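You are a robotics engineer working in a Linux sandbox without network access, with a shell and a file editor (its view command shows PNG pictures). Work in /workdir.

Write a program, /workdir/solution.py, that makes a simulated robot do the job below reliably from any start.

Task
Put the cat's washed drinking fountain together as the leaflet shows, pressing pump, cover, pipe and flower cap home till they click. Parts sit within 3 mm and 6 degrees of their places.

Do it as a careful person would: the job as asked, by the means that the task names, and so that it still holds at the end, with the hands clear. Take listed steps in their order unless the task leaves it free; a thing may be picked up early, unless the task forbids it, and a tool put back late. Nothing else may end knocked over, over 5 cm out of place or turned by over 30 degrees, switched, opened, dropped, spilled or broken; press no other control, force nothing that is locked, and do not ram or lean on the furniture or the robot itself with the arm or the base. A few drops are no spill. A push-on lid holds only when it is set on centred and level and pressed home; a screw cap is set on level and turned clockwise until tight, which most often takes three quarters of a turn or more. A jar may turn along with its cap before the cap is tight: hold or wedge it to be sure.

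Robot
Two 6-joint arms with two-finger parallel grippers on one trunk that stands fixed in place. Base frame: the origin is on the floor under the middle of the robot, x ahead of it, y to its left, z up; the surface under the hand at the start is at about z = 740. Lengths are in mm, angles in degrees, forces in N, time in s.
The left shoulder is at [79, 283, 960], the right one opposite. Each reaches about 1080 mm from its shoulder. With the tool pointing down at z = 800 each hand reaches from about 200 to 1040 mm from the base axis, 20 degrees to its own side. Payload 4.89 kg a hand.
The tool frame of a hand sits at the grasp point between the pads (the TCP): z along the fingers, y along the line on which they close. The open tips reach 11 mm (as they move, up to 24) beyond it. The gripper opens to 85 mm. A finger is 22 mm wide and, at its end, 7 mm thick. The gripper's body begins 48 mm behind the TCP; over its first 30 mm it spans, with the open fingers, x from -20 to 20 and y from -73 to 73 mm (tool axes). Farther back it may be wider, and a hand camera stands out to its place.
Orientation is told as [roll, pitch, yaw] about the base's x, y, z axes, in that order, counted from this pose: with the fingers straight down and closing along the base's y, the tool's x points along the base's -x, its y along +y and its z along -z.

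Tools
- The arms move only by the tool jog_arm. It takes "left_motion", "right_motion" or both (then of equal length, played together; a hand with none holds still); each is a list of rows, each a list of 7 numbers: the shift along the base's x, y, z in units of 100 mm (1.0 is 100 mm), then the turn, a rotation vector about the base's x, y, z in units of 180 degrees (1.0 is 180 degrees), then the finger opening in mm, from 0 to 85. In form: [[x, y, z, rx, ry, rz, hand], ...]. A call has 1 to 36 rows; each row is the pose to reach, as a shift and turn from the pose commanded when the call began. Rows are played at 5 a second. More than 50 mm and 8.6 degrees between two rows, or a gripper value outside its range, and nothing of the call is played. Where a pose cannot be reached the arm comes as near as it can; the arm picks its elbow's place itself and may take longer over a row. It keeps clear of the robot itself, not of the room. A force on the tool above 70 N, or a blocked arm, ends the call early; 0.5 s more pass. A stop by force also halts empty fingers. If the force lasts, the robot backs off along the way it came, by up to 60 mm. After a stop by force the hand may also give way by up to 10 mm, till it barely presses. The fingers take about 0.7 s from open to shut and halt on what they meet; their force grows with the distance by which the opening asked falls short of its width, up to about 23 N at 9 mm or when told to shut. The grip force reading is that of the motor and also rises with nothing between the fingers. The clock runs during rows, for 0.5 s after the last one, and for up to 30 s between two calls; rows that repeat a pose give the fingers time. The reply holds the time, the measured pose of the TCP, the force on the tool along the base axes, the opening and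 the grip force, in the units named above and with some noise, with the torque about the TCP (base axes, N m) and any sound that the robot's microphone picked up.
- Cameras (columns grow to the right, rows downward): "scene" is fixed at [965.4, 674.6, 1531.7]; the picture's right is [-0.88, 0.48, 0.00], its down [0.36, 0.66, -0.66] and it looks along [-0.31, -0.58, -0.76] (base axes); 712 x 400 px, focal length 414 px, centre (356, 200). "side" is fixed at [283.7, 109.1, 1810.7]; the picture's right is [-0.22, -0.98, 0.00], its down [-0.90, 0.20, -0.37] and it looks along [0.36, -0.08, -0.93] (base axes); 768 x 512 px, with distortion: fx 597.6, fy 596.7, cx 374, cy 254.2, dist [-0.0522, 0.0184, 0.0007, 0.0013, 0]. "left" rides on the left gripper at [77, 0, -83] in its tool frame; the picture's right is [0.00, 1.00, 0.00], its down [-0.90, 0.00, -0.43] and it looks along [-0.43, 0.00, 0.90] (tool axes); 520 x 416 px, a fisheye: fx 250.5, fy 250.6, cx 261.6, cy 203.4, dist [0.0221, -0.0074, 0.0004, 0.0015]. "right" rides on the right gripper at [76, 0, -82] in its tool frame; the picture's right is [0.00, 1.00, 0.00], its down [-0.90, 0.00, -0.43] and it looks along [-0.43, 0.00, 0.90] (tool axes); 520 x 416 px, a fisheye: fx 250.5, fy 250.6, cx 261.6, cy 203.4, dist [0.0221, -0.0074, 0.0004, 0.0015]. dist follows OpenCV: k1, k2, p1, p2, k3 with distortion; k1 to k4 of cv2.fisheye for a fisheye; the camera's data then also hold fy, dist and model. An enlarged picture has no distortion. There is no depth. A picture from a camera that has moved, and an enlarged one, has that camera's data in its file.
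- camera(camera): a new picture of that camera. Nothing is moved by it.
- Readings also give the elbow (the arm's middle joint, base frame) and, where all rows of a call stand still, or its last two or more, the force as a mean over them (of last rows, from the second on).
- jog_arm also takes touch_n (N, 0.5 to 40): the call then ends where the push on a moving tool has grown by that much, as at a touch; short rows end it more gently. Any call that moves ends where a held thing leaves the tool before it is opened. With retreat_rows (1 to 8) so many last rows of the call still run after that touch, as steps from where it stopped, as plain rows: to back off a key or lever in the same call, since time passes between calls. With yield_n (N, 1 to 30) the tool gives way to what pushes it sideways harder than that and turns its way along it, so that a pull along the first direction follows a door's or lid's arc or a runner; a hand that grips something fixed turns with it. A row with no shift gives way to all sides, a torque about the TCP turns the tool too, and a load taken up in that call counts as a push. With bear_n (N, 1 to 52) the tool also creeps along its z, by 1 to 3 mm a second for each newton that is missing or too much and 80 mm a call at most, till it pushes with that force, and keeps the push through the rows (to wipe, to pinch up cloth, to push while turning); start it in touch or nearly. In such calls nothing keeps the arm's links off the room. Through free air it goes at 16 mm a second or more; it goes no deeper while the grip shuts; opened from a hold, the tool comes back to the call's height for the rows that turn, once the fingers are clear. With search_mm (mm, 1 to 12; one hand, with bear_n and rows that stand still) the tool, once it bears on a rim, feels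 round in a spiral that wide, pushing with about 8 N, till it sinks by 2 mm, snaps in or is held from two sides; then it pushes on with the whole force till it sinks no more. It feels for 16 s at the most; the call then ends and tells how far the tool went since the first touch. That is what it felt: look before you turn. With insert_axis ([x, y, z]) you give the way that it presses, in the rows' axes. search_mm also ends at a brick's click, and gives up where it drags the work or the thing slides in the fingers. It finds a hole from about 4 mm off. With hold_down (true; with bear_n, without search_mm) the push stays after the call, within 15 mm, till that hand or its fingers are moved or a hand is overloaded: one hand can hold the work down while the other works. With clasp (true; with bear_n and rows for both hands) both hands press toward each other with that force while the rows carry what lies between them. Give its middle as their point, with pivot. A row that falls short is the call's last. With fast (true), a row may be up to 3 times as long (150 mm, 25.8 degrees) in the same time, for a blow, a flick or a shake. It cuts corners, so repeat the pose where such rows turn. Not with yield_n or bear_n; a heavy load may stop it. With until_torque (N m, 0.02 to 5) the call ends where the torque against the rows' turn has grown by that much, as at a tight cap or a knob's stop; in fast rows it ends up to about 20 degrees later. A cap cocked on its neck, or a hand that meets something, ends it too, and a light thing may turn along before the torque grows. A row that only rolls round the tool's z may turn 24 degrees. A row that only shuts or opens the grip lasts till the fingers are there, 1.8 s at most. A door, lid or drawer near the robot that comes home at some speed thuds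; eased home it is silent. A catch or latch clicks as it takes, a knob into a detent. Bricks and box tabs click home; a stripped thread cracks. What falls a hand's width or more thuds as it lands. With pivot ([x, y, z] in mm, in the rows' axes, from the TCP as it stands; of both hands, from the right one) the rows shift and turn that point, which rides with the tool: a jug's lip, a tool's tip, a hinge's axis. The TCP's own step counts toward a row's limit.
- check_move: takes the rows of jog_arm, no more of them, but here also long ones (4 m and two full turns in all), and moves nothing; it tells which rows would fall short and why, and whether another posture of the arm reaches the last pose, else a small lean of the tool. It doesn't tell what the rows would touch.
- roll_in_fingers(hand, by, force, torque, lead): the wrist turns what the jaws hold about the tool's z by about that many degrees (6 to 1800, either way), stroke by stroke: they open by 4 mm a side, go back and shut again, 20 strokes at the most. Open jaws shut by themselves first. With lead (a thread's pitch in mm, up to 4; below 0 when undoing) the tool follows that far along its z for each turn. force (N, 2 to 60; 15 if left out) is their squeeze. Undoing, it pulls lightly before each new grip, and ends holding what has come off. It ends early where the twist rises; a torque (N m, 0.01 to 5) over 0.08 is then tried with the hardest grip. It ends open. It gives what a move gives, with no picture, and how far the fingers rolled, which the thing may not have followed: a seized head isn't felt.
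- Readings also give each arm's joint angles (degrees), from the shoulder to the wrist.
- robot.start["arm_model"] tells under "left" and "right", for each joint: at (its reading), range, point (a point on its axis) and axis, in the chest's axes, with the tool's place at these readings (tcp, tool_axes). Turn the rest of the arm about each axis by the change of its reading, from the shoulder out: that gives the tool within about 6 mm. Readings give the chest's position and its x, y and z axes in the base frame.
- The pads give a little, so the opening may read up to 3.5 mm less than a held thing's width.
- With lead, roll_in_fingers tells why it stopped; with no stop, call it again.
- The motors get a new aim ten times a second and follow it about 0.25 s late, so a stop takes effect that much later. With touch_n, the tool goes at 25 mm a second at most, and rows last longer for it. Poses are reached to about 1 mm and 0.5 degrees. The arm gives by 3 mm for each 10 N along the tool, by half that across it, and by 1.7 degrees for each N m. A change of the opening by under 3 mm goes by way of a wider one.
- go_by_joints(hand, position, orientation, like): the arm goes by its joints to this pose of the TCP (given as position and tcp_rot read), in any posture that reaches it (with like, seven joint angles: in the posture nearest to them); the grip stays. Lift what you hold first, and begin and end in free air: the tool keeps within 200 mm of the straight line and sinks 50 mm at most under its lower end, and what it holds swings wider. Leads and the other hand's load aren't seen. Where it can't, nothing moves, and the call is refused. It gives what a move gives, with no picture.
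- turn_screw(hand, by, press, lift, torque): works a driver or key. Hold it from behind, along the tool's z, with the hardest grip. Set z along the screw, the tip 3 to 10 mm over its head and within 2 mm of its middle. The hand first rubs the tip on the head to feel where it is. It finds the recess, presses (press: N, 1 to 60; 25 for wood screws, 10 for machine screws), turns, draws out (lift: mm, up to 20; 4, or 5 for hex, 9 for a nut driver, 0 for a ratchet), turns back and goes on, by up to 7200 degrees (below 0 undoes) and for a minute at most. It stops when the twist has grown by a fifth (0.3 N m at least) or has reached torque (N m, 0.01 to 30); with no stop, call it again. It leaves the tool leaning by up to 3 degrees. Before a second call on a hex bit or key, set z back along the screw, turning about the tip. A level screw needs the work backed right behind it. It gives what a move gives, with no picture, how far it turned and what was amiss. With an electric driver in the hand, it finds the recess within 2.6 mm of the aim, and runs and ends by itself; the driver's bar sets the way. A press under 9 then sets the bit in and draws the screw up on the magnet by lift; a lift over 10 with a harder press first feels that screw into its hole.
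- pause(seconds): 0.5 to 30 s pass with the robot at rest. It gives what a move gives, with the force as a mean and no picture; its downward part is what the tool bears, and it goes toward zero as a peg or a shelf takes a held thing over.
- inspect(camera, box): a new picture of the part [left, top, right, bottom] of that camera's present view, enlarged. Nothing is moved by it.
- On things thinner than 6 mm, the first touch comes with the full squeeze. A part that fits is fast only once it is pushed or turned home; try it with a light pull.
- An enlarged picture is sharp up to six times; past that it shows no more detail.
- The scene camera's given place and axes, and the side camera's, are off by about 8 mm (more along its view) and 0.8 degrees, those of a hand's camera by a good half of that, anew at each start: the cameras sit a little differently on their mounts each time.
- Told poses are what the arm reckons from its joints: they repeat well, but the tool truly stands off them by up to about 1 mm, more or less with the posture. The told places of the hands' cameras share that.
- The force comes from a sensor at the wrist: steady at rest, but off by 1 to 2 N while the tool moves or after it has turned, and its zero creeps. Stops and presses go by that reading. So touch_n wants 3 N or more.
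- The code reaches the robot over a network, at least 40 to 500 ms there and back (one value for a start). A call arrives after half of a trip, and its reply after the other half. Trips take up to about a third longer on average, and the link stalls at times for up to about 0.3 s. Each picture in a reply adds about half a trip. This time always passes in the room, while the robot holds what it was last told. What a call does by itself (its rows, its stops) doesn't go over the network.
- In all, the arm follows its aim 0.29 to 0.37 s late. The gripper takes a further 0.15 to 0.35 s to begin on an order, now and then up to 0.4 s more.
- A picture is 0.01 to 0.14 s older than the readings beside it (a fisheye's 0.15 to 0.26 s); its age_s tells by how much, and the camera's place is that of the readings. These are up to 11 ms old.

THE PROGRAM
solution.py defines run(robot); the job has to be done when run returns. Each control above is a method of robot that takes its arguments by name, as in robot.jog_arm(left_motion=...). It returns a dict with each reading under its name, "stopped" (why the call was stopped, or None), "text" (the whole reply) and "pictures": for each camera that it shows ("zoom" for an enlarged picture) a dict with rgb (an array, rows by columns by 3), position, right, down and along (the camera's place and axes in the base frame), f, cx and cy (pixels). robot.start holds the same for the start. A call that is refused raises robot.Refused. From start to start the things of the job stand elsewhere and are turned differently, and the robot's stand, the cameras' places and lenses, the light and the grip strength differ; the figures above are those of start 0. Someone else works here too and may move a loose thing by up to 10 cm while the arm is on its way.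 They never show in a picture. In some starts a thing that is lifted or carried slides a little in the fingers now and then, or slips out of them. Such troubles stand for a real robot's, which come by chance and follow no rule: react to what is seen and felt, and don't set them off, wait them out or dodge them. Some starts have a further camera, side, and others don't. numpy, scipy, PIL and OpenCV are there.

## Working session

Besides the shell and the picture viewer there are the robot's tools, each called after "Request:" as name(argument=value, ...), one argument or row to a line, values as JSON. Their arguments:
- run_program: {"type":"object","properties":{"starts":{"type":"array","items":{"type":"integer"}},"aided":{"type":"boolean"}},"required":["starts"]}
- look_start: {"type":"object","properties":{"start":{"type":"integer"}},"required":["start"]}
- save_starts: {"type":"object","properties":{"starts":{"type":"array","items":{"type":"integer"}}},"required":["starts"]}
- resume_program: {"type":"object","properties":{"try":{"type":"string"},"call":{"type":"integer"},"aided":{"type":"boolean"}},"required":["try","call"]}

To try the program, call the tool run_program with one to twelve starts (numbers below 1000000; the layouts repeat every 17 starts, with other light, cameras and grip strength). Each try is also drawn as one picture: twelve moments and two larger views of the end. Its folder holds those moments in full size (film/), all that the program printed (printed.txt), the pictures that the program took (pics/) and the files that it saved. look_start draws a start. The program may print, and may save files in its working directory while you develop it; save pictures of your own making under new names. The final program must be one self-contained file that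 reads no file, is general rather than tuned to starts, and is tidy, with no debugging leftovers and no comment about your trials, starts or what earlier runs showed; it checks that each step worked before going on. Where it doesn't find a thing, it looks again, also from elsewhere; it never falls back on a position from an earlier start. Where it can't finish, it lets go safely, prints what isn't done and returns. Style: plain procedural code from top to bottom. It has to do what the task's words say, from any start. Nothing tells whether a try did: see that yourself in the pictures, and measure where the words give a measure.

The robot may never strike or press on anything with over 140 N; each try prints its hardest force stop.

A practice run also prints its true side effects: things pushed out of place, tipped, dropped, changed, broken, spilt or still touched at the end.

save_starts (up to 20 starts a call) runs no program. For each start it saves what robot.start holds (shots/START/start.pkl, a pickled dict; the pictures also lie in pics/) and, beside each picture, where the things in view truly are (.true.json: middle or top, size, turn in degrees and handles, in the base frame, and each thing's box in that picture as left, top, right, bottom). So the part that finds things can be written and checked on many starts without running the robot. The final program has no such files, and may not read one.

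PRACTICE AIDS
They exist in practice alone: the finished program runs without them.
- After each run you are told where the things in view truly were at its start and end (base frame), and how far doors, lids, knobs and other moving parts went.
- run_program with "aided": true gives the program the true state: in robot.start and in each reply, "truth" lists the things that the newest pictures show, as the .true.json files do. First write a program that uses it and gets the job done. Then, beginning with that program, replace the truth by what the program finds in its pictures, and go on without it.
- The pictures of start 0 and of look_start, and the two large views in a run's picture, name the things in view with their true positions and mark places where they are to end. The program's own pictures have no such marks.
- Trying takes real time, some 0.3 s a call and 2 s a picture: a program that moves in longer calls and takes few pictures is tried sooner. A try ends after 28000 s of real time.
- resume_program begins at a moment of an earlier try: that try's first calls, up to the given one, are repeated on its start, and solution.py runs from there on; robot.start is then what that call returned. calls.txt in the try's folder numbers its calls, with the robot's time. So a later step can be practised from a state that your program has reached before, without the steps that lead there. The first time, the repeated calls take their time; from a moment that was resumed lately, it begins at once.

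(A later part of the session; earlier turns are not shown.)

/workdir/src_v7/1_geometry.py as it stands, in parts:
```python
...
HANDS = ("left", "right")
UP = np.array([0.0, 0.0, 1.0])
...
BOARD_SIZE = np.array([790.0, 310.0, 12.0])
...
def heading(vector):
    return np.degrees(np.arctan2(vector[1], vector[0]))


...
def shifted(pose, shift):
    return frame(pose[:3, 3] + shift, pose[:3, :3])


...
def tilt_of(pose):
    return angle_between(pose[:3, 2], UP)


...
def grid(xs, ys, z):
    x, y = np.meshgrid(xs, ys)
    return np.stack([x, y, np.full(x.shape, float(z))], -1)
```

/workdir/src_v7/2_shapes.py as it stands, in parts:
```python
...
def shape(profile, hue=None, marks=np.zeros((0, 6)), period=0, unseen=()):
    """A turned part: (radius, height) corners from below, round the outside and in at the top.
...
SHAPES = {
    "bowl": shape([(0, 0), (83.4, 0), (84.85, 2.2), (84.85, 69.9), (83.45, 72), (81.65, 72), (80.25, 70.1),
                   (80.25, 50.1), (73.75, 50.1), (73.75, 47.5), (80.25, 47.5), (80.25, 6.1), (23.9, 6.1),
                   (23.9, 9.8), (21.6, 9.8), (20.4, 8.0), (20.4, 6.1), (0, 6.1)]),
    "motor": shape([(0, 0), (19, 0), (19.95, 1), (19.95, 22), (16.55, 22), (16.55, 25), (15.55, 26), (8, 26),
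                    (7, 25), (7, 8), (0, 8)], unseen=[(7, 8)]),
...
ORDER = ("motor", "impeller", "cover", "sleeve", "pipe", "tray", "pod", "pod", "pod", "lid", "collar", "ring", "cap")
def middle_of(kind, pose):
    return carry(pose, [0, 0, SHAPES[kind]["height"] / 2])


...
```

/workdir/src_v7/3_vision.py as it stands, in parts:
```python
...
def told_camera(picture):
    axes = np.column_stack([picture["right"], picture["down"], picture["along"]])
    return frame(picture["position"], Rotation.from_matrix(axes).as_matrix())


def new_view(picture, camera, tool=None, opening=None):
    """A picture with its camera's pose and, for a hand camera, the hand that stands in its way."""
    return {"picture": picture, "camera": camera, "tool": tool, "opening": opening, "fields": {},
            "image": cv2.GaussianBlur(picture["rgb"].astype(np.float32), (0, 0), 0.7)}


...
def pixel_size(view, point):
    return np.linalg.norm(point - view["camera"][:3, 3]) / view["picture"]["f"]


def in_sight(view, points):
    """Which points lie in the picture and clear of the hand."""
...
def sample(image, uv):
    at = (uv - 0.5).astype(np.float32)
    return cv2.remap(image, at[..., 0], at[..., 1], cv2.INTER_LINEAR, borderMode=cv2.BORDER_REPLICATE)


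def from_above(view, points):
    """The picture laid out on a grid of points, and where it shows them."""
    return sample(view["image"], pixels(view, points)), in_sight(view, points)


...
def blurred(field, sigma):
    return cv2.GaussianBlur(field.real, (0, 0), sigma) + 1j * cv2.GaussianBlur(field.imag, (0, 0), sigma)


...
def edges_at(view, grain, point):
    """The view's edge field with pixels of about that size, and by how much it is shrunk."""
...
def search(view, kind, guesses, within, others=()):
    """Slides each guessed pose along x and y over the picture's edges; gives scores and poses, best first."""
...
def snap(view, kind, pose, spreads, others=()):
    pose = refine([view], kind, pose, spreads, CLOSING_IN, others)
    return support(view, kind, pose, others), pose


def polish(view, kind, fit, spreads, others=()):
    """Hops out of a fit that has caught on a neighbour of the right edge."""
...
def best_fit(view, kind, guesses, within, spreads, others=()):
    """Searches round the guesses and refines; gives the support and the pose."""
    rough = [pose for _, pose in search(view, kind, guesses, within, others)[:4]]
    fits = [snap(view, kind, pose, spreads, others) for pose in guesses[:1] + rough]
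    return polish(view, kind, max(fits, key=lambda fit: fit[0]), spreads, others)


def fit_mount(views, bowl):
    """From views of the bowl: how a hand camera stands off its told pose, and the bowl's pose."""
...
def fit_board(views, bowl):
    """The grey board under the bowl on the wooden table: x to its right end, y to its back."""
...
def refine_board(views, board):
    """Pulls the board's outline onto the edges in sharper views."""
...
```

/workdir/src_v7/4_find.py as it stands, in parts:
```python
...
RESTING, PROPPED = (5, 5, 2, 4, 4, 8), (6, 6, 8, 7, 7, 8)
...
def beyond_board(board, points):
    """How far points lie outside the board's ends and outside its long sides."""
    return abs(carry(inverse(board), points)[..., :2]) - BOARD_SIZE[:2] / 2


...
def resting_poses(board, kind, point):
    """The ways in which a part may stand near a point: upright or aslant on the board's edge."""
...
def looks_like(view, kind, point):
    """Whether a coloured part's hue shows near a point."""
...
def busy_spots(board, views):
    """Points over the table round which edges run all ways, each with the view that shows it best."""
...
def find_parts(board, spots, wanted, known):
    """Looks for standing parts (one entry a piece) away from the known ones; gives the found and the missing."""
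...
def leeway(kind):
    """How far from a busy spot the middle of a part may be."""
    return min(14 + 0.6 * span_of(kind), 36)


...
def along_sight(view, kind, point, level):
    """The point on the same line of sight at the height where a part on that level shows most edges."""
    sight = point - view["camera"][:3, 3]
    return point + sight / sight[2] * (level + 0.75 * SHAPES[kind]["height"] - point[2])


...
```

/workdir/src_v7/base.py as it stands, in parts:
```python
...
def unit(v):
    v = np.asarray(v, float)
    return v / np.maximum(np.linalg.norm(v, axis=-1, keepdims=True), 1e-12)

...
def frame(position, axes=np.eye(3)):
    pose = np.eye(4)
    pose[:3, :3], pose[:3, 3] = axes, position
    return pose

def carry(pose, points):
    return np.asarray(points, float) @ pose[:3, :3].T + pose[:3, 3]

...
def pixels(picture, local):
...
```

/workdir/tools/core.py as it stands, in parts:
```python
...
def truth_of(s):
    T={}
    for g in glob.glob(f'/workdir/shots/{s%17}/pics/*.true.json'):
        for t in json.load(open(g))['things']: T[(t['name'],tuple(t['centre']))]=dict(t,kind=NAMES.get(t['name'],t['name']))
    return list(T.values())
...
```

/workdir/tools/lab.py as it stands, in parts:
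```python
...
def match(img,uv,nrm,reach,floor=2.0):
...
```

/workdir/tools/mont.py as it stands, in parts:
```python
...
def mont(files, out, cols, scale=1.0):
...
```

```bash
cd /workdir; cat > tools/t40.py <<'E'
from core import *
import core
np.set_printoptions(legacy='1.25')
def load_pic(folder,n):
    f=glob.glob(f'/workdir/runs/{folder}/pics/{n:03d}_*.json')[0]
    p=json.load(open(f)); p['rgb']=cv2.imread(f[:-5]+'.png')[:,:,::-1].copy(); return p
def numbers(folder):
    return sorted(int(os.path.basename(f)[:3]) for f in glob.glob(f'/workdir/runs/{folder}/pics/*.json') if not os.path.basename(f).startswith('000'))
def bearings(folder,start):
    """Calibrations and first survey from a run's saved pictures."""
    N=numbers(folder); T=truth_of(start)
    b=[t for t in T if t['kind']=='bowl'][0]
    bowl0=frame([*b['centre'][:2],b['foot_top_z'][0]]); corr=[]
    for group in (N[:4],N[4:8]):
        views=[]; bowl=bowl0
        for n in group:
            p=load_pic(folder,n); v=new_view(p,told_camera(p)); v['aim']=middle_of('bowl',bowl0)
            sight=unit(v['aim']-v['camera'][:3,3])
            s,v['bowl']=best_fit(v,'bowl',[shifted(bowl,d*sight) for d in range(-27,28,3)],35,(10,10,10,1,1,1)); views.append(v)
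        c,bowl,q=fit_mount(views,bowl0); corr.append(c); print('cal',c[:3,3],bowl[:3,3],q)
    return N,T,corr,bowl
if __name__=='__main__':
    folder='052_start118'
    N,T,corr,bowl=bearings(folder,118)
    for t in T: print(t['kind'],t['centre'],t.get('foot_top_z'),t.get('yaw'),t.get('tilt'))
    pickle.dump((N,T,corr,bowl),open('/workdir/v/b118.pkl','wb'))
E
cd tools; python t40.py
```

```text
cal [-0.85 -0.75 -0.78] [ 720.54 -161.33  752.37] 0.5763335393183177
cal [-3.22 -2.16 -2.96] [ 720.17 -161.29  752.06] 0.5326672597004991
impeller [471.0, -106.0, 753.0] [740.0, 766.0] 155.0 0
sleeve [576.0, -101.0, 767.0] [752.0, 782.0] 106.0 0
tray [942.0, -28.0, 761.0] [752.0, 771.0] -45.0 0
pod [1006.0, 131.0, 755.0] [739.0, 771.0] 129.0 21
pod [816.0, 28.0, 759.0] [752.0, 767.0] 5.0 0
pod [348.0, -280.0, 759.0] [752.0, 767.0] -169.0 0
lid [576.0, -308.0, 765.0] [752.0, 778.0] -135.0 0
collar [953.0, 215.0, 751.0] [734.0, 769.0] 96.0 13
ring [428.0, -367.0, 759.0] [752.0, 766.0] -135.0 0
motor [749.0, 181.0, 760.0] [736.0, 784.0] 173.0 26
cover [684.0, 13.0, 765.0] [752.0, 779.0] -144.0 0
pipe [433.0, -225.0, 794.0] [752.0, 836.0] -135.0 0
cap [628.0, -13.0, 760.0] [752.0, 767.0] -39.0 0
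leaflet [849.0, -379.0, 873.0] [740.0, 1005.0] -127.0 0
bowl [719.0, -161.0, 788.0] [752.0, 824.0] -135.0 0
board [682.0, -124.0, 754.0] [740.0, 768.0] -135.0 0
```

```bash
cd /workdir; cat src/1_geometry.py | head -60; cat > tools/t41.py <<'E'
from t40 import *
folder='052_start118'
N,T,corr,bowl=pickle.load(open('/workdir/v/b118.pkl','rb'))
p=load_pic(folder,26); wide=new_view(p,told_camera(p)@corr[1])
s,board=fit_board([wide],bowl); print(s,board[:3,3],heading(board[:3,0]))
V=[]
for n in N[9:21]:
    p=load_pic(folder,n); v=new_view(p,told_camera(p)@corr[1 if n<40 else 0])
    c=v['camera']; d=c[:3,:3]@[(260-p['cx'])/p['f'],(260-p['cy'])/p['f'],1]; v['aim']=c[:3,3]+d*(752-c[2,3])/d[2]; V.append(v)
board=refine_board(V,board)
spots=busy_spots(board,V)
for v,pt in spots: print(N[9+[id(x) for x in V].index(id(v))],pt.round(), looks_like(v,'sleeve',pt))
found,missing=find_parts(board,spots,ORDER,[('bowl',bowl)])
print(missing)
for v in V:
    g=frame([576,-101,752])
    if in_sight(v,g[:3,3]+15*UP):
        s,p=best_fit(v,'sleeve',[g],6,RESTING); print(s,p[:3,3],tilt_of(p))
pickle.dump((board,),open('/workdir/v/board118.pkl','wb'))
E
cd tools; python t41.py
```

```text
"""Puts the cat's drinking fountain together in the order of its leaflet.

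Every part is known by its edges. Fitting those edges to enlarged pictures of the hand cameras
gives the pose of a part on the table, in the fingers and in the fountain.
Lengths are in mm, angles in degrees, forces in N; a pose is a 4 x 4 matrix.
"""
import re
from itertools import chain, product

import cv2
import numpy as np
from scipy import ndimage
from scipy.spatial.transform import Rotation

HANDS = ("left", "right")
UP = np.array([0.0, 0.0, 1.0])
DOWN_AXES = np.diag([-1.0, 1.0, -1.0])
TABLE_Z = 740.0
TRAVEL_Z = TABLE_Z + 200
BOARD_SIZE = np.array([790.0, 310.0, 12.0])


# ---------------------------------------------------------------- geometry

def unit(vectors):
    vectors = np.asarray(vectors, float)
    return vectors / np.maximum(np.linalg.norm(vectors, axis=-1, keepdims=True), 1e-12)


def wrap(angle, period=360.0):
    return (angle + period / 2) % period - period / 2


def heading(vector):
    return np.degrees(np.arctan2(vector[1], vector[0]))


def toward(angle):
    return np.array([np.cos(np.radians(angle)), np.sin(np.radians(angle)), 0.0])


def angle_between(a, b):
    return np.degrees(np.arccos(np.clip(unit(a) @ unit(b), -1, 1)))


def turn(vector):
    return cv2.Rodrigues(np.radians(np.asarray(vector, float)))[0]


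def turn_vector(axes):
    return Rotation.from_matrix(axes).as_rotvec(degrees=True)


def swing(start, end):
    """The shortest turn that takes one direction into another."""
    side = np.cross(start, end)
    if np.linalg.norm(side) < 1e-9:
        side = np.cross(start, [0.6, 0.8, 0.1])
    return unit(side) * angle_between(start, end)

0.5142375 [ 684.17 -125.29  752.06] -135.0
29 [532. 115. 762.] False
29 [505.  88. 762.] False
29 [623. 180. 762.] True
29 [581. 127. 762.] False
29 [710. 174. 762.] False
29 [627.  -8. 762.] False
29 [689.  17. 762.] False
30 [ 905. -115.  762.] False
30 [950. -89. 762.] False
30 [ 891. -166.  762.] False
30 [ 875. -224.  762.] False
30 [ 919. -194.  762.] False
30 [ 845. -268.  762.] False
31 [504.  86. 762.] False
31 [389. -28. 762.] False
31 [437. -76. 762.] False
31 [ 472. -109.  762.] False
32 [ 560. -242.  762.] False
32 [ 626. -257.  762.] False
32 [ 713. -174.  762.] False
32 [ 636. -273.  762.] False
32 [ 801. -292.  762.] False
32 [ 725. -385.  762.] False
32 [ 843. -270.  762.] False
34 [ 471. -110.  762.] False
34 [ 459. -198.  762.] False
34 [ 427. -230.  762.] False
34 [ 557. -245.  762.] False
35 [ 571. -242.  762.] False
35 [ 587. -303.  762.] False
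35 [ 725. -388.  762.] False
35 [ 633. -479.  762.] False
37 [ 181. -252.  762.] False
37 [ 192. -284.  762.] False
37 [ 285. -193.  762.] False
37 [ 263. -267.  762.] False
37 [ 304. -294.  762.] False
37 [ 342. -275.  762.] False
37 [ 357. -282.  762.] False
38 [ 427. -374.  762.] False
38 [ 494. -524.  762.] False
38 [ 632. -481.  762.] False
38 [ 588. -525.  762.] False
38 [ 548. -564.  762.] False
42 [884. 350. 762.] False
42 [934. 199. 762.] False
42 [952. 215. 762.] False
43 [1003.  147.  762.] False
43 [1013.  117.  762.] False
44 [753. 188. 762.] False
44 [771. 195. 762.] False
44 [812.  24. 762.] False
45 [905.  -5. 762.] False
45 [887. -23. 762.] False
45 [977.  17. 762.] False
45 [965.  -5. 762.] False
45 [953. -27. 762.] False
45 [942. -41. 762.] False
45 [ 905. -106.  762.] False
45 [960. -57. 762.] False
45 [942. -81. 762.] False
45 [ 896. -152.  762.] False
45 [1025.  -88.  762.] False
45 [ 946. -167.  762.] False
found tray 0.74 [943. -28. 763.] 0
found lid 0.58 [ 576. -309.  766.] 0
found ring 0.85 [ 429. -367.  759.] 1
found collar 0.76 [957. 207. 751.] 13
found pod 0.73 [1007.  131.  756.] 21
found pod 0.68 [818.  28. 760.] 2
found pipe 0.67 [ 434. -226.  796.] 0
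found pod 0.65 [ 350. -280.  762.] 4
found cap 0.63 [630. -13. 760.] 2
found motor 0.57 [751. 181. 758.] 27
found impeller 0.54 [ 475. -107.  764.] 1
found cover 0.49 [686.  13. 764.] 2
['sleeve']
0.48555426998174656 [ 577.2  -100.64  752.18] 0.22612103953922782
0.5005355240428349 [ 577.28 -100.67  753.13] 0.44783689352148165
0.5696584791238094 [ 577.27 -102.18  751.97] 1.1716352100137533
```

```bash
cd /workdir; nproc; cat > tools/t42.py <<'E'
from t40 import *
from multiprocessing import Pool
cv2.setNumThreads(1)
def first_survey(folder):
    start=int(folder.split('start')[1])
    N,T,corr,bowl=bearings(folder,start)
    wide=[n for n in N[8:12] if glob.glob(f'/workdir/runs/{folder}/pics/{n:03d}_left.json')+glob.glob(f'/workdir/runs/{folder}/pics/{n:03d}_right.json')]
    if not wide or wide[0]!=N[8]: return None
    first='left' if glob.glob(f'/workdir/runs/{folder}/pics/{wide[0]:03d}_left.json') else 'right'
    p=load_pic(folder,wide[0]); s,board=fit_board([new_view(p,told_camera(p)@corr[1])],bowl)
    rest=N[8+len(wide):][:12]; V=[]
    for i in range(3):
        P=[load_pic(folder,n) for n in rest[4*i:4*i+4]]; aims=[]
        for p in P:
            c=told_camera(p); h,w=p['rgb'].shape[:2]; d=c[:3,:3]@[(w/2-p['cx'])/p['f'],(h/2-p['cy'])/p['f'],1]; aims.append(c[:3,3]+d*(752-c[2,3])/d[2])
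        mid=np.mean(aims,0); best=None
        for k in (0,1):
            vs=[dict(new_view(p,told_camera(p)@corr[k]),aim=a) for p,a in zip(P,aims)]
            hand=first if k==1 else HANDS[first=='left']
            if (hand=='left')==(mid[1]>0): V+=vs
    return dict(folder=folder,T=T,bowl=bowl,board=refine_board(V,board),V=V)
def work(folder):
    try:
        r=first_survey(folder)
    except Exception as e:
        print(folder,'fail',repr(e)); return
    if r:
        for v in r['V']: v['fields']={}; del v['image']
        pickle.dump(r,open(f'/workdir/v/fs_{folder}.pkl','wb'))
    print(folder,bool(r),flush=True)
if __name__=='__main__':
    F=[os.path.basename(f) for f in sorted(glob.glob('/workdir/runs/049_*')+glob.glob('/workdir/runs/052_*'))]
    with Pool(int(os.cpu_count())) as p: p.map(work,F,1)
E
cd tools; time OMP_NUM_THREADS=1 OPENBLAS_NUM_THREADS=1 python t42.py | grep -v ^cal
```

```text
2
049_start100 True
049_start101 True
049_start102 True
049_start103 True
049_start105 True
049_start104 True
049_start106 True
049_start107 True
049_start108 True
049_start109 True
049_start110 True
049_start111 True
052_start112 True
052_start113 True
052_start114 True
052_start115 True
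052_start116 True
052_start117 True
052_start118 True
052_start119 True
052_start120 True
052_start121 True
052_start122 True
052_start123 True
real	0m26.696s
user	0m50.592s
sys	0m0.819s
```

```bash
cd /workdir; cat > tools/t43.py <<'E'
from core import *
import core
from multiprocessing import Pool
cv2.setNumThreads(1)
np.set_printoptions(legacy='1.25')
def load_fs(f):
    r=pickle.load(open(f,'rb'))
    r['V']=[dict(new_view(v['picture'],v['camera']),aim=v['aim']) for v in r['V']]
    return r
def energies(board, views):
    ends = BOARD_SIZE[:2] / 2 + 130
    points = carry(board, grid(np.arange(-ends[0], ends[0], 2.0), np.arange(-ends[1], ends[1] - 60, 2.0), 10))
    middles, energies = [], []
    for view in views:
        field, shrink = edges_at(view, 0.7, view["aim"])
        sigma = 8.0 / shrink / pixel_size(view, view["aim"])
        energy = cv2.GaussianBlur(abs(field), (0, 0), sigma) - abs(blurred(field, sigma))
        seen = ndimage.binary_erosion(in_sight(view, points), iterations=4)
        energies.append(sample(energy, pixels(view, points) / shrink) * seen)
        middles.append(ndimage.distance_transform_edt(seen))
    out=[]
    for view, energy, middle in zip(views, energies, middles):
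        peaks = (energy == ndimage.maximum_filter(energy, 15)) & (energy > 0.01) & (middle > 0.75 * np.max(middles, 0))
        out+=[(e,view,p) for e,p in zip(energy[peaks],points[peaks])]
    return out
def work(f):
    r=load_fs(f); E=energies(r['board'],r['V']); row={}
    for t in r['T']:
        k=t['kind']
        if k not in ORDER: continue
        c=np.array(t['centre'])
        e=max([e for e,v,p in E if np.linalg.norm((along_sight(v,k,p,752)-c)[:2])<leeway(k)],default=0)
        row[k]=min(row.get(k,9),e)
    return r['folder'],row,[sum(e>th for e,_,_ in E) for th in (.065,.05,.04,.03,.02)]
if __name__=='__main__':
    with Pool(2) as p:
        K=list(dict.fromkeys(ORDER)); print(' '*12,*[f'{k[:5]:>5}' for k in K])
        for folder,row,n in p.imap(work,sorted(glob.glob('/workdir/v/fs_*.pkl'))): print(folder,*[f'{row.get(k,-1):5.3f}' for k in K],n)
E
cd tools; time OMP_NUM_THREADS=1 OPENBLAS_NUM_THREADS=1 python t43.py
```

```text
             motor impel cover sleev  pipe  tray   pod   lid colla  ring   cap
049_start100 0.167 0.233 0.146 0.071 0.243 0.218 0.270 0.191 0.209 0.258 0.144 [74, 90, 93, 113, 157]
049_start101 0.151 0.243 0.156 0.075 0.194 0.212 0.233 0.199 0.145 0.234 0.141 [73, 87, 118, 190, 240]
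049_start102 0.184 0.230 0.131 0.075 0.189 0.232 0.261 0.194 0.163 0.224 0.143 [74, 86, 98, 138, 173]
049_start103 0.149 0.213 0.157 0.175 0.213 0.194 0.210 0.191 0.207 0.241 0.153 [83, 104, 153, 197, 220]
049_start104 0.192 0.210 0.136 0.095 0.231 0.233 0.268 0.198 0.209 0.237 0.143 [67, 80, 83, 106, 162]
049_start105 0.167 0.216 0.121 0.127 0.199 0.220 0.271 0.201 0.222 0.231 0.167 [59, 84, 116, 154, 182]
049_start106 0.175 0.235 0.134 0.093 0.202 0.198 0.262 0.200 0.135 0.225 0.139 [63, 81, 88, 116, 146]
049_start107 0.162 0.227 0.153 0.077 0.215 0.232 0.230 0.189 0.153 0.223 0.152 [65, 75, 93, 134, 177]
049_start108 0.157 0.244 0.164 0.133 0.204 0.225 0.247 0.187 0.185 0.223 0.131 [67, 105, 137, 160, 188]
049_start109 0.161 0.175 0.147 0.115 0.216 0.220 0.255 0.211 0.173 0.215 0.163 [62, 71, 80, 108, 141]
049_start110 0.203 0.230 0.160 0.094 0.204 0.236 0.271 0.198 0.170 0.203 0.156 [70, 79, 89, 121, 170]
049_start111 0.178 0.228 0.145 0.105 0.204 0.263 0.271 0.204 0.199 0.240 0.162 [85, 97, 119, 150, 186]
052_start112 0.176 0.236 0.158 0.215 0.215 0.232 0.264 0.205 0.143 0.229 0.175 [60, 67, 92, 119, 155]
052_start113 0.168 0.233 0.157 0.096 0.186 0.243 0.268 0.196 0.187 0.231 0.173 [54, 66, 81, 112, 143]
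052_start114 0.172 0.230 0.117 0.090 0.217 0.204 0.253 0.207 0.197 0.241 0.167 [61, 70, 82, 111, 153]
052_start115 0.195 0.219 0.129 0.228 0.228 0.224 0.265 0.188 0.139 0.235 0.145 [63, 77, 84, 107, 139]
052_start116 0.133 0.233 0.133 0.073 0.225 0.210 0.257 0.188 0.192 0.249 0.148 [65, 76, 82, 104, 137]
052_start117 0.157 0.236 0.163 0.095 0.229 0.238 0.267 0.214 0.198 0.259 0.149 [84, 96, 111, 128, 175]
052_start118 0.151 0.231 0.116 0.055 0.230 0.193 0.243 0.194 0.146 0.241 0.148 [64, 76, 86, 113, 143]
052_start119 0.172 0.221 0.100 0.078 0.232 0.250 0.270 0.209 0.152 0.241 0.133 [77, 87, 93, 121, 147]
052_start120 0.133 0.216 0.143 0.141 0.221 0.212 0.215 0.188 0.195 0.245 0.155 [76, 86, 102, 121, 151]
052_start121 0.206 0.185 0.145 0.098 0.197 0.216 0.271 0.200 0.218 0.234 0.160 [70, 87, 124, 173, 201]
052_start122 0.188 0.209 0.136 0.100 0.191 0.166 0.265 0.189 0.228 0.229 0.148 [55, 71, 93, 131, 166]
052_start123 0.164 0.223 0.110 0.090 0.221 0.218 0.269 0.219 0.139 0.237 0.149 [67, 78, 85, 107, 164]
real	0m5.864s
user	0m10.725s
sys	0m0.623s
```

```bash
cd /workdir; cat > tools/t44.py <<'E'
from t43 import *
def work(f):
    r=load_fs(f); out=[]
    for t in r['T']:
        k=t['kind']
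        if k not in ORDER or SHAPES[k]['hue'] is None: continue
        c=np.array(t['centre']); lo,hi,vivid=SHAPES[k]['hue']; rows=[]
        for v in r['V']:
            steps=np.linspace(-1,1,31)*(SHAPES[k]['radius']+8); pts=c+grid(steps,steps,0)
            im,seen=from_above(v,pts)
            if seen.mean()<0.95: continue
            hsv=cv2.cvtColor(im/255,cv2.COLOR_RGB2HSV)
            gate=(hsv[...,0]>lo)&(hsv[...,0]<hi)&(hsv[...,1]>vivid)
            top=hsv[hsv[...,1]>=np.percentile(hsv[...,1],93)]
            rows.append((gate.mean(),np.median(top[:,0]),np.median(top[:,1])))
        if rows:
            a=min(rows); out.append((k,f'{k[:3]} {a[0]:.2f} h{a[1]:3.0f} s{a[2]:.2f}'))
    return r['folder'],[s for _,s in sorted(out)]
if __name__=='__main__':
    with Pool(2) as p:
        for folder,row in p.imap(work,sorted(glob.glob('/workdir/v/fs_*.pkl'))): print(folder,*row,sep=' | ')
E
cat > tools/t45.py <<'E'
from t43 import *
TH=float(sys.argv[1])
def quiet(*a):
    if a[0]=='found': LOG.append(a)
core.note=quiet; LOG=[]
def work(f):
    r=load_fs(f); LOG.clear(); t0=time.process_time()
    spots=[(v,p) for e,v,p in energies(r['board'],r['V']) if e>TH] if TH else busy_spots(r['board'],r['V'])
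    found,missing=find_parts(r['board'],spots,ORDER,[('bowl',r['bowl'])])
    row={}; bad=[]
    for _,k,s,c,tilt in LOG:
        d=min(np.linalg.norm((c-t['centre'])[:2]) for t in r['T'] if t['kind']==k) if any(t['kind']==k for t in r['T']) else -1
        if d>10: bad.append((k,s,c,round(d)))
        else: row[k]=min(row.get(k,9),s)
    return r['folder'],row,missing,bad,round(time.process_time()-t0)
if __name__=='__main__':
    with Pool(2) as p:
        K=list(dict.fromkeys(ORDER)); print(' '*12,*[f'{k[:5]:>5}' for k in K])
        for folder,row,*rest in p.imap(work,sorted(glob.glob('/workdir/v/fs_*.pkl'))): print(folder,*[f'{row.get(k,0):5.2f}' for k in K],*rest,flush=True)
E
cd tools; export OMP_NUM_THREADS=1 OPENBLAS_NUM_THREADS=1; python t44.py; time python t45.py 0.035
```

```text
049_start100 | cap 0.26 h 46 s0.76 | col 0.17 h106 s0.47 | imp 0.21 h 24 s0.76 | sle 0.30 h220 s0.65
049_start101 | cap 0.30 h 46 s0.82 | col 0.18 h 94 s0.65 | imp 0.22 h 23 s0.93 | sle 0.25 h219 s0.62
049_start102 | cap 0.34 h 43 s0.82 | col 0.18 h100 s0.58 | imp 0.20 h 23 s0.90 | sle 0.25 h220 s0.62
049_start103 | cap 0.32 h 47 s0.85 | col 0.17 h102 s0.55 | imp 0.19 h 24 s0.87 | sle 0.32 h219 s0.64
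049_start104 | cap 0.28 h 47 s0.79 | col 0.18 h 95 s0.53 | imp 0.29 h 23 s0.87 | sle 0.29 h220 s0.65
049_start105 | cap 0.30 h 44 s0.81 | col 0.17 h 91 s0.58 | imp 0.24 h 23 s0.82 | sle 0.33 h220 s0.58
049_start106 | cap 0.31 h 47 s0.81 | col 0.17 h 97 s0.62 | imp 0.25 h 23 s0.94 | sle 0.37 h220 s0.60
049_start107 | cap 0.29 h 50 s0.76 | col 0.18 h 96 s0.53 | imp 0.20 h 25 s0.87 | sle 0.37 h219 s0.64
049_start108 | cap 0.31 h 45 s0.86 | col 0.19 h 97 s0.60 | imp 0.19 h 23 s0.91 | sle 0.36 h223 s0.56
049_start109 | cap 0.30 h 46 s0.73 | col 0.21 h 96 s0.48 | imp 0.14 h 25 s0.80 | sle 0.25 h219 s0.61
049_start110 | cap 0.30 h 54 s0.82 | col 0.18 h 98 s0.60 | imp 0.15 h 22 s0.86 | sle 0.41 h218 s0.62
049_start111 | cap 0.26 h 45 s0.77 | col 0.18 h101 s0.60 | imp 0.23 h 26 s0.74 | sle 0.25 h219 s0.60
052_start112 | cap 0.28 h 42 s0.93 | col 0.18 h 96 s0.58 | imp 0.29 h 26 s0.92 | sle 0.26 h218 s0.60
052_start113 | cap 0.32 h 42 s0.92 | col 0.19 h 98 s0.52 | imp 0.10 h 23 s0.74 | sle 0.37 h220 s0.63
052_start114 | cap 0.31 h 48 s0.77 | col 0.19 h102 s0.50 | imp 0.28 h 26 s0.90 | sle 0.29 h219 s0.65
052_start115 | cap 0.34 h 46 s0.89 | col 0.17 h 98 s0.64 | imp 0.24 h 25 s0.86 | sle 0.28 h218 s0.61
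052_start116 | cap 0.33 h 46 s0.86 | col 0.19 h 97 s0.42 | imp 0.25 h 24 s0.83 | sle 0.26 h220 s0.62
052_start117 | cap 0.24 h 45 s0.79 | col 0.18 h 97 s0.58 | imp 0.13 h 24 s0.77 | sle 0.29 h219 s0.63
052_start118 | cap 0.28 h 56 s0.78 | col 0.18 h 99 s0.61 | imp 0.19 h 24 s0.84 | sle 0.30 h220 s0.66
052_start119 | cap 0.31 h 42 s0.76 | col 0.18 h 97 s0.59 | imp 0.24 h 23 s0.83 | sle 0.25 h221 s0.58
052_start120 | cap 0.32 h 47 s0.88 | col 0.18 h100 s0.58 | imp 0.25 h 26 s0.89 | sle 0.25 h220 s0.59
052_start121 | cap 0.28 h 45 s0.79 | col 0.18 h106 s0.46 | imp 0.07 h 23 s0.64 | sle 0.27 h219 s0.62
052_start122 | cap 0.23 h 49 s0.76 | col 0.18 h101 s0.55 | imp 0.20 h 24 s0.80 | sle 0.42 h220 s0.62
052_start123 | cap 0.30 h 42 s0.85 | col 0.16 h 93 s0.64 | imp 0.19 h 21 s0.83 | sle 0.34 h220 s0.59
             motor impel cover sleev  pipe  tray   pod   lid colla  ring   cap
049_start100  0.57  0.00  0.00  0.51  0.66  0.77  0.60  0.55  0.86  0.81  0.71 ['impeller', 'cover'] [] 15
049_start101  0.57  0.61  0.60  0.55  0.72  0.78  0.67  0.73  0.81  0.90  0.78 [] [] 24
049_start102  0.65  0.61  0.57  0.63  0.74  0.71  0.64  0.70  0.83  0.91  0.76 [] [] 19
049_start103  0.00  0.60  0.59  0.58  0.70  0.81  0.65  0.70  0.80  0.90  0.75 ['motor'] [] 26
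049_start104  0.62  0.62  0.00  0.54  0.66  0.81  0.59  0.60  0.83  0.84  0.69 ['cover'] [] 14
049_start105  0.61  0.67  0.60  0.64  0.72  0.78  0.63  0.76  0.82  0.91  0.76 [] [] 22
049_start106  0.54  0.60  0.61  0.58  0.72  0.81  0.65  0.74  0.74  0.90  0.76 [] [] 15
049_start107  0.53  0.55  0.48  0.59  0.70  0.75  0.64  0.68  0.77  0.87  0.77 [] [] 16
049_start108  0.65  0.00  0.54  0.73  0.68  0.79  0.64  0.71  0.84  0.82  0.68 ['impeller'] [] 19
049_start109  0.58  0.00  0.51  0.54  0.67  0.79  0.61  0.66  0.85  0.85  0.63 ['impeller'] [] 12
049_start110  0.66  0.55  0.51  0.59  0.69  0.75  0.61  0.74  0.82  0.85  0.68 [] [] 17
049_start111  0.57  0.54  0.55  0.61  0.73  0.76  0.61  0.75  0.70  0.88  0.77 [] [] 19
052_start112  0.62  0.53  0.63  0.57  0.74  0.70  0.61  0.76  0.81  0.88  0.70 [] [] 16
052_start113  0.60  0.62  0.48  0.63  0.74  0.72  0.62  0.73  0.77  0.88  0.79 [] [] 18
052_start114  0.61  0.58  0.45  0.57  0.67  0.73  0.67  0.70  0.81  0.88  0.61 [] [] 15
052_start115  0.71  0.52  0.58  0.54  0.68  0.80  0.61  0.65  0.77  0.87  0.70 [] [] 16
052_start116  0.56  0.63  0.55  0.50  0.65  0.76  0.62  0.57  0.80  0.86  0.67 [] [] 14
052_start117  0.60  0.60  0.00  0.54  0.68  0.81  0.66  0.69  0.83  0.86  0.70 ['cover'] [] 19
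052_start118  0.57  0.54  0.49  0.50  0.67  0.74  0.65  0.58  0.76  0.85  0.63 [] [] 16
052_start119  0.57  0.47  0.57  0.54  0.68  0.79  0.62  0.58  0.81  0.81  0.68 [] [] 17
052_start120  0.00  0.46  0.48  0.58  0.66  0.79  0.59  0.57  0.86  0.84  0.77 ['motor'] [] 18
052_start121  0.68  0.54  0.55  0.65  0.74  0.82  0.61  0.74  0.82  0.91  0.81 [] [] 22
052_start122  0.60  0.50  0.54  0.67  0.72  0.49  0.55  0.75  0.79  0.91  0.59 [] [] 18
052_start123  0.53  0.00  0.00  0.51  0.67  0.76  0.62  0.63  0.80  0.86  0.72 ['impeller', 'cover'] [] 14
real	3m37.831s
user	7m1.274s
sys	0m0.562s
```

```bash
cd /workdir; cat > tools/t46.py <<'E'
from t43 import *
CASES=[('049_start100','impeller'),('049_start100','cover'),('049_start103','motor'),('049_start104','cover'),('049_start108','impeller'),('049_start109','impeller'),('052_start117','cover'),('052_start120','motor'),('052_start123','impeller'),('052_start123','cover')]
ims=[]
for folder,kind in CASES:
    r=load_fs(f'/workdir/v/fs_{folder}.pkl'); board=r['board']
    t=[t for t in r['T'] if t['kind']==kind][0]; c=np.array(t['centre'])
    print(folder,kind,c,'tilt',t['tilt'],t['foot_top_z'],'beyond',beyond_board(board,c))
    spots=[(v,p) for e,v,p in energies(board,r['V']) if e>0.035]
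    rough=[]
    for view,point in spots:
        if looks_like(view,kind,point):
            guesses=resting_poses(board,kind,along_sight(view,kind,point,board[2,3]))
            rough+=[(*fit,view) for fit in search(view,kind,guesses,leeway(kind))[:2]]
    rough.sort(key=lambda f:-f[0])
    for i,(s,p,v) in enumerate(rough):
        if np.linalg.norm((middle_of(kind,p)-c)[:2])<15:
            s2,p2=snap(v,kind,p,RESTING); s3,p3=polish(v,kind,(s2,p2),RESTING)
            print('    rank',i,round(s,3),'top',round(rough[0][0],3),'8th',round(rough[min(7,len(rough)-1)][0],3),middle_of(kind,p).round(),round(tilt_of(p)),'snap',round(s2,2),round(tilt_of(p2)),'polish',round(s3,2),round(tilt_of(p3)))
    best=[]
    for v in r['V']:
        if in_sight(v,c+grid([-20,20],[-20,20],0)).all():
            s,p=best_fit(v,kind,resting_poses(board,kind,c),8,RESTING); best.append((s,p,v))
    print('    from truth',[(round(s,2),round(tilt_of(p))) for s,p,v in best])
    s,p,v=max(best,key=lambda b:b[0]); u=pixels(v,c).astype(int)
    im=np.pad(v['picture']['rgb'][:,:,::-1],((60,60),(60,60),(0,0)))[u[1]:u[1]+120,u[0]:u[0]+120]
    ims.append(cv2.resize(im,None,fx=2,fy=2,interpolation=cv2.INTER_CUBIC))
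mont(ims,'/workdir/v/a.png',5,1)
E
cd tools; time python t46.py
```

```text
049_start100 impeller [542.  85. 765.] tilt 0 [752.0, 778.0] beyond [-346.34   -8.28]
    rank 0 0.21 top 0.21 8th 0.088 [542.  86. 765.] 0 snap 0.3 3 polish 0.46 1
    rank 1 0.201 top 0.21 8th 0.088 [541.  85. 765.] 0 snap 0.44 1 polish 0.45 1
    from truth [(0.45, 1), (0.39, 1)]
049_start100 cover [501. -18. 765.] tilt 0 [752.0, 779.0] beyond [-341.92  -52.31]
    rank 3 0.289 top 0.296 8th 0.248 [501. -16. 765.] 0 snap 0.44 4 polish 0.44 4
    from truth [(0.38, 6), (0.44, 4), (0.55, 2)]
049_start103 motor [854. 282. 759.] tilt 22 [738.0, 780.0] beyond [13.42 10.04]
    rank 10 0.216 top 0.266 8th 0.224 [854. 282. 758.] 18 snap 0.29 18 polish 0.67 22
    rank 11 0.216 top 0.266 8th 0.224 [853. 283. 758.] 18 snap 0.67 22 polish 0.67 22
    rank 12 0.215 top 0.266 8th 0.224 [855. 283. 758.] 18 snap 0.3 21 polish 0.3 22
    rank 14 0.214 top 0.266 8th 0.224 [853. 281. 760.] 25 snap 0.28 22 polish 0.29 21
    rank 18 0.2 top 0.266 8th 0.224 [850. 284. 760.] 25 snap 0.33 25 polish 0.67 22
    rank 19 0.199 top 0.266 8th 0.224 [854. 282. 760.] 25 snap 0.28 23 polish 0.3 21
    rank 40 0.147 top 0.266 8th 0.224 [854. 280. 765.] 0 snap 0.2 3 polish 0.21 3
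    rank 53 0.125 top 0.266 8th 0.224 [853. 280. 761.] 32 snap 0.26 24 polish 0.66 22
    from truth [(0.68, 22)]
049_start104 cover [520. -23. 765.] tilt 0 [752.0, 779.0] beyond [-350.15  -18.16]
    rank 2 0.267 top 0.31 8th 0.249 [522. -23. 765.] 0 snap 0.43 2 polish 0.44 2
    rank 18 0.214 top 0.31 8th 0.249 [523. -23. 759.] 18 snap 0.33 11 polish 0.34 8
    from truth [(0.39, 1), (0.44, 3), (0.52, 2)]
049_start108 impeller [557.  50. 753.] tilt 0 [740.0, 766.0] beyond [-360.16    6.88]
    rank 0 0.212 top 0.212 8th 0.064 [558.  52. 753.] 0 snap 0.43 3 polish 0.63 1
    rank 1 0.202 top 0.212 8th 0.064 [557.  47. 765.] 0 snap 0.37 3 polish 0.38 5
    from truth [(0.62, 1), (0.56, 1), (0.57, 1)]
049_start109 impeller [603.  36. 749.] tilt 76 [731.0, 767.0] beyond [-237.95   14.75]
    rank 1 0.082 top 0.09 8th 0.058 [602.  25. 753.] 0 snap 0.14 4 polish 0.14 4
    rank 2 0.081 top 0.09 8th 0.058 [601.  24. 753.] 0 snap 0.13 6 polish 0.14 7
    rank 3 0.074 top 0.09 8th 0.058 [591.  37. 754.] 33 snap 0.12 34 polish 0.15 37
    from truth [(0.17, 12), (0.23, 56)]
052_start117 cover [501. -18. 765.] tilt 0 [752.0, 779.0] beyond [-340.86  -51.65]
    rank 0 0.289 top 0.289 8th 0.256 [502. -16. 766.] 0 snap 0.4 7 polish 0.42 6
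    from truth [(0.39, 4), (0.44, 4), (0.39, 1)]
052_start120 motor [854. 282. 759.] tilt 22 [738.0, 780.0] beyond [13.12 10.78]
    rank 7 0.205 top 0.252 8th 0.205 [853. 281. 759.] 18 snap 0.27 20 polish 0.63 22
    rank 11 0.196 top 0.252 8th 0.205 [854. 281. 759.] 18 snap 0.27 20 polish 0.63 22
    rank 16 0.186 top 0.252 8th 0.205 [854. 282. 759.] 18 snap 0.34 11 polish 0.63 22
    rank 17 0.183 top 0.252 8th 0.205 [850. 281. 760.] 25 snap 0.63 22 polish 0.63 22
    rank 34 0.155 top 0.252 8th 0.205 [852. 278. 766.] 0 snap 0.2 4 polish 0.2 5
    rank 42 0.137 top 0.252 8th 0.205 [853. 278. 766.] 0 snap 0.19 4 polish 0.2 4
    rank 47 0.126 top 0.252 8th 0.205 [847. 279. 763.] 40 snap 0.23 36 polish 0.46 27
    rank 50 0.122 top 0.252 8th 0.205 [855. 279. 760.] 25 snap 0.23 17 polish 0.63 22
    from truth [(0.63, 22)]
052_start123 impeller [519. -57. 753.] tilt 0 [740.0, 766.0] beyond [-326.33    8.24]
    rank 0 0.206 top 0.206 8th 0.087 [521. -59. 765.] 0 snap 0.34 4 polish 0.35 6
    rank 1 0.175 top 0.206 8th 0.087 [520. -57. 753.] 0 snap 0.32 2 polish 0.49 1
    from truth [(0.5, 4), (0.45, 1)]
052_start123 cover [575.   6. 761.] tilt 25 [738.0, 783.0] beyond [-379.52   13.18]
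    rank 1 0.272 top 0.302 8th 0.244 [576.   6. 761.] 25 snap 0.45 25 polish 0.46 25
    rank 9 0.243 top 0.302 8th 0.244 [575.   8. 759.] 18 snap 0.45 24 polish 0.45 25
    from truth [(0.5, 26), (0.46, 25)]
real	0m9.773s
user	0m14.096s
sys	0m0.148s
```

```bash
cd /workdir; cat > tools/margins.py <<'E'
import re,glob,sys,collections
D=collections.defaultdict(list)
for pat in sys.argv[1:]:
  for f in sorted(glob.glob(f'/workdir/runs/{pat}*/log.txt')):
    name=f.split('/')[-2]
    for line in open(f):
        m=re.match(r'\[(\d+) \d+s\] (sight|mate|loose|held|placed|found) (\w+) ([\d.]+)',line)
        if m: D[m[2],m[3]].append((float(m[4]),name,m[1]))
        m=re.match(r'\[(\d+) \d+s\] (bowl view|board) ([\d.]+)',line)
        if m: D[m[2],''].append((float(m[3]),name,m[1]))
        m=re.match(r'\[(\d+) \d+s\] calibrated .* ([\d.]+)$',line)
        if m: D['cal',''].append((float(m[2]),name,m[1]))
for k in sorted(D):
    v=sorted(D[k]); print(f'{k[0]:9} {k[1]:8} n{len(v):3} med {v[len(v)//2][0]:.2f} low',*[f'{s:.2f}({n[-3:]}:{c})' for s,n,c in v[:5]])
E
python tools/margins.py 049
```

```text
board              n 12 med 0.50 low 0.46(108:20) 0.47(102:20) 0.48(101:20) 0.48(110:20) 0.50(103:20)
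bowl view          n 96 med 0.61 low 0.30(107:3) 0.43(106:18) 0.49(111:7) 0.51(100:14) 0.51(100:18)
cal                n 24 med 0.58 low 0.49(100:18) 0.49(111:9) 0.51(104:18) 0.53(109:18) 0.55(106:9)
found     cap      n 21 med 0.74 low 0.61(100:153) 0.64(109:36) 0.67(110:36) 0.68(108:36) 0.68(108:486)
found     collar   n 20 med 0.83 low 0.67(106:398) 0.70(111:36) 0.74(106:36) 0.75(107:390) 0.77(102:173)
found     cover    n 11 med 0.55 low 0.48(107:36) 0.51(109:36) 0.52(100:153) 0.52(110:36) 0.54(111:36)
found     impeller n 10 med 0.59 low 0.54(107:36) 0.54(111:36) 0.56(103:69) 0.56(110:36) 0.59(103:36)
found     lid      n 19 med 0.71 low 0.55(100:36) 0.60(104:36) 0.61(100:153) 0.63(100:102) 0.66(109:36)
found     motor    n 11 med 0.58 low 0.53(107:36) 0.55(106:36) 0.57(100:36) 0.57(101:36) 0.58(102:36)
found     pipe     n 16 med 0.70 low 0.61(100:153) 0.66(100:102) 0.66(100:36) 0.66(104:36) 0.67(109:36)
found     pod      n 52 med 0.66 low 0.56(100:153) 0.56(100:153) 0.59(100:36) 0.60(100:102) 0.60(104:36)
found     ring     n 21 med 0.88 low 0.70(100:102) 0.80(100:36) 0.81(100:153) 0.82(108:36) 0.84(104:36)
found     sleeve   n 14 med 0.59 low 0.52(100:102) 0.52(100:36) 0.54(104:36) 0.54(109:36) 0.55(101:36)
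found     tray     n 16 med 0.78 low 0.71(102:36) 0.75(107:36) 0.75(110:36) 0.76(102:173) 0.77(100:102)
held      cap      n 25 med 0.83 low 0.77(102:891) 0.78(111:544) 0.79(104:548) 0.81(100:634) 0.81(101:556)
held      collar   n 25 med 0.75 low 0.66(111:483) 0.68(111:475) 0.69(106:494) 0.70(110:465) 0.71(102:816)
held      cover    n 24 med 0.82 low 0.73(106:119) 0.75(100:220) 0.75(111:116) 0.76(102:131) 0.76(109:138)
held      impeller n 27 med 0.72 low 0.64(100:167) 0.66(100:132) 0.69(100:182) 0.69(100:191) 0.69(101:81)
held      lid      n 31 med 0.70 low 0.53(100:524) 0.57(111:431) 0.60(111:423) 0.63(100:517) 0.65(110:421)
held      motor    n 24 med 0.77 low 0.71(108:50) 0.71(111:53) 0.73(108:57) 0.73(111:46) 0.74(100:55)
held      pipe     n 24 med 0.61 low 0.54(107:197) 0.54(111:207) 0.57(105:204) 0.58(111:200) 0.59(105:195)
held      pod      n 95 med 0.70 low 0.59(111:344) 0.61(111:321) 0.62(102:463) 0.63(102:741) 0.64(104:364)
held      ring     n 26 med 0.71 low 0.48(108:533) 0.61(104:507) 0.65(109:521) 0.66(111:514) 0.67(111:505)
held      sleeve   n 25 med 0.80 low 0.72(108:156) 0.72(111:151) 0.73(100:252) 0.73(100:259) 0.74(111:159)
held      tray     n 31 med 0.71 low 0.62(111:258) 0.62(111:265) 0.64(110:272) 0.66(102:299) 0.66(102:307)
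loose     cap      n 24 med 0.88 low 0.80(111:530) 0.83(103:577) 0.84(103:575) 0.84(108:548) 0.84(109:544)
loose     collar   n 26 med 0.82 low 0.71(111:469) 0.73(109:483) 0.75(101:477) 0.77(110:459) 0.78(106:488)
loose     cover    n 24 med 0.72 low 0.63(100:212) 0.66(100:214) 0.66(101:112) 0.66(106:113) 0.67(108:113)
loose     impeller n 32 med 0.74 low 0.06(100:83) 0.45(100:124) 0.53(100:159) 0.57(100:126) 0.59(100:161)
loose     lid      n 32 med 0.75 low 0.60(100:511) 0.62(111:417) 0.67(102:758) 0.67(109:429) 0.67(111:415)
loose     motor    n 26 med 0.79 low 0.09(103:50) 0.68(111:38) 0.68(111:40) 0.69(100:49) 0.69(108:44)
loose     pipe     n 24 med 0.70 low 0.61(111:192) 0.63(108:191) 0.65(108:193) 0.65(111:194) 0.66(104:195)
loose     pod      n108 med 0.71 low 0.02(107:371) 0.05(106:379) 0.48(110:372) 0.51(111:336) 0.52(111:338)
loose     ring     n 26 med 0.85 low 0.75(104:501) 0.78(103:544) 0.78(107:825) 0.78(108:520) 0.78(111:499)
loose     sleeve   n 24 med 0.81 low 0.74(111:145) 0.76(100:246) 0.78(108:148) 0.79(103:185) 0.79(108:150)
loose     tray     n 32 med 0.75 low 0.64(111:250) 0.65(107:545) 0.66(102:574) 0.68(111:252) 0.70(107:254)
mate      cap      n 12 med 0.85 low 0.79(109:573) 0.81(108:580) 0.82(104:563) 0.82(111:559) 0.84(100:649)
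mate      cover    n 26 med 0.77 low 0.67(100:255) 0.67(111:154) 0.68(111:203) 0.69(101:156) 0.72(100:296)
mate      motor    n 24 med 0.81 low 0.71(109:141) 0.73(111:119) 0.77(106:122) 0.77(108:124) 0.78(108:86)
mate      pipe     n 76 med 0.53 low 0.34(101:486) 0.35(107:804) 0.37(106:497) 0.40(111:426) 0.43(100:601)
mate      tray     n 42 med 0.68 low 0.34(104:359) 0.49(111:316) 0.56(111:347) 0.56(111:393) 0.60(110:383)
placed    cap      n 12 med 0.85 low 0.79(101:568) 0.80(104:560) 0.80(109:570) 0.80(111:556) 0.83(108:577)
placed    collar   n 12 med 0.66 low 0.57(106:514) 0.58(102:838) 0.62(103:540) 0.64(111:495) 0.65(100:588)
placed    cover    n 12 med 0.83 low 0.72(109:162) 0.73(106:141) 0.75(108:146) 0.75(111:141) 0.79(110:140)
placed    impeller n 12 med 0.75 low 0.71(111:106) 0.72(102:121) 0.73(100:210) 0.73(103:144) 0.74(106:109)
placed    lid      n 14 med 0.80 low 0.68(100:558) 0.68(111:465) 0.72(102:510) 0.75(107:481) 0.77(108:458)
placed    motor    n 12 med 0.85 low 0.75(111:69) 0.79(108:73) 0.80(110:68) 0.81(104:81) 0.84(100:79)
placed    pipe     n 12 med 0.70 low 0.62(111:224) 0.63(107:214) 0.65(104:229) 0.66(105:221) 0.68(108:224)
placed    pod      n 42 med 0.68 low 0.57(110:401) 0.58(111:413) 0.59(109:395) 0.60(110:370) 0.61(109:363)
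placed    ring     n 12 med 0.69 low 0.59(102:874) 0.59(111:526) 0.61(109:540) 0.62(108:545) 0.65(104:528)
placed    sleeve   n 12 med 0.82 low 0.73(111:190) 0.74(108:189) 0.76(109:205) 0.77(100:283) 0.80(107:180)
placed    tray     n 14 med 0.71 low 0.51(111:303) 0.66(109:333) 0.67(108:314) 0.68(110:310) 0.70(102:345)
sight     bowl     n144 med 0.56 low 0.36(104:358) 0.40(111:153) 0.41(111:425) 0.42(100:222) 0.42(100:254)
sight     lid      n 48 med 0.69 low 0.56(104:509) 0.56(111:538) 0.59(111:507) 0.60(104:540) 0.60(110:467)
```

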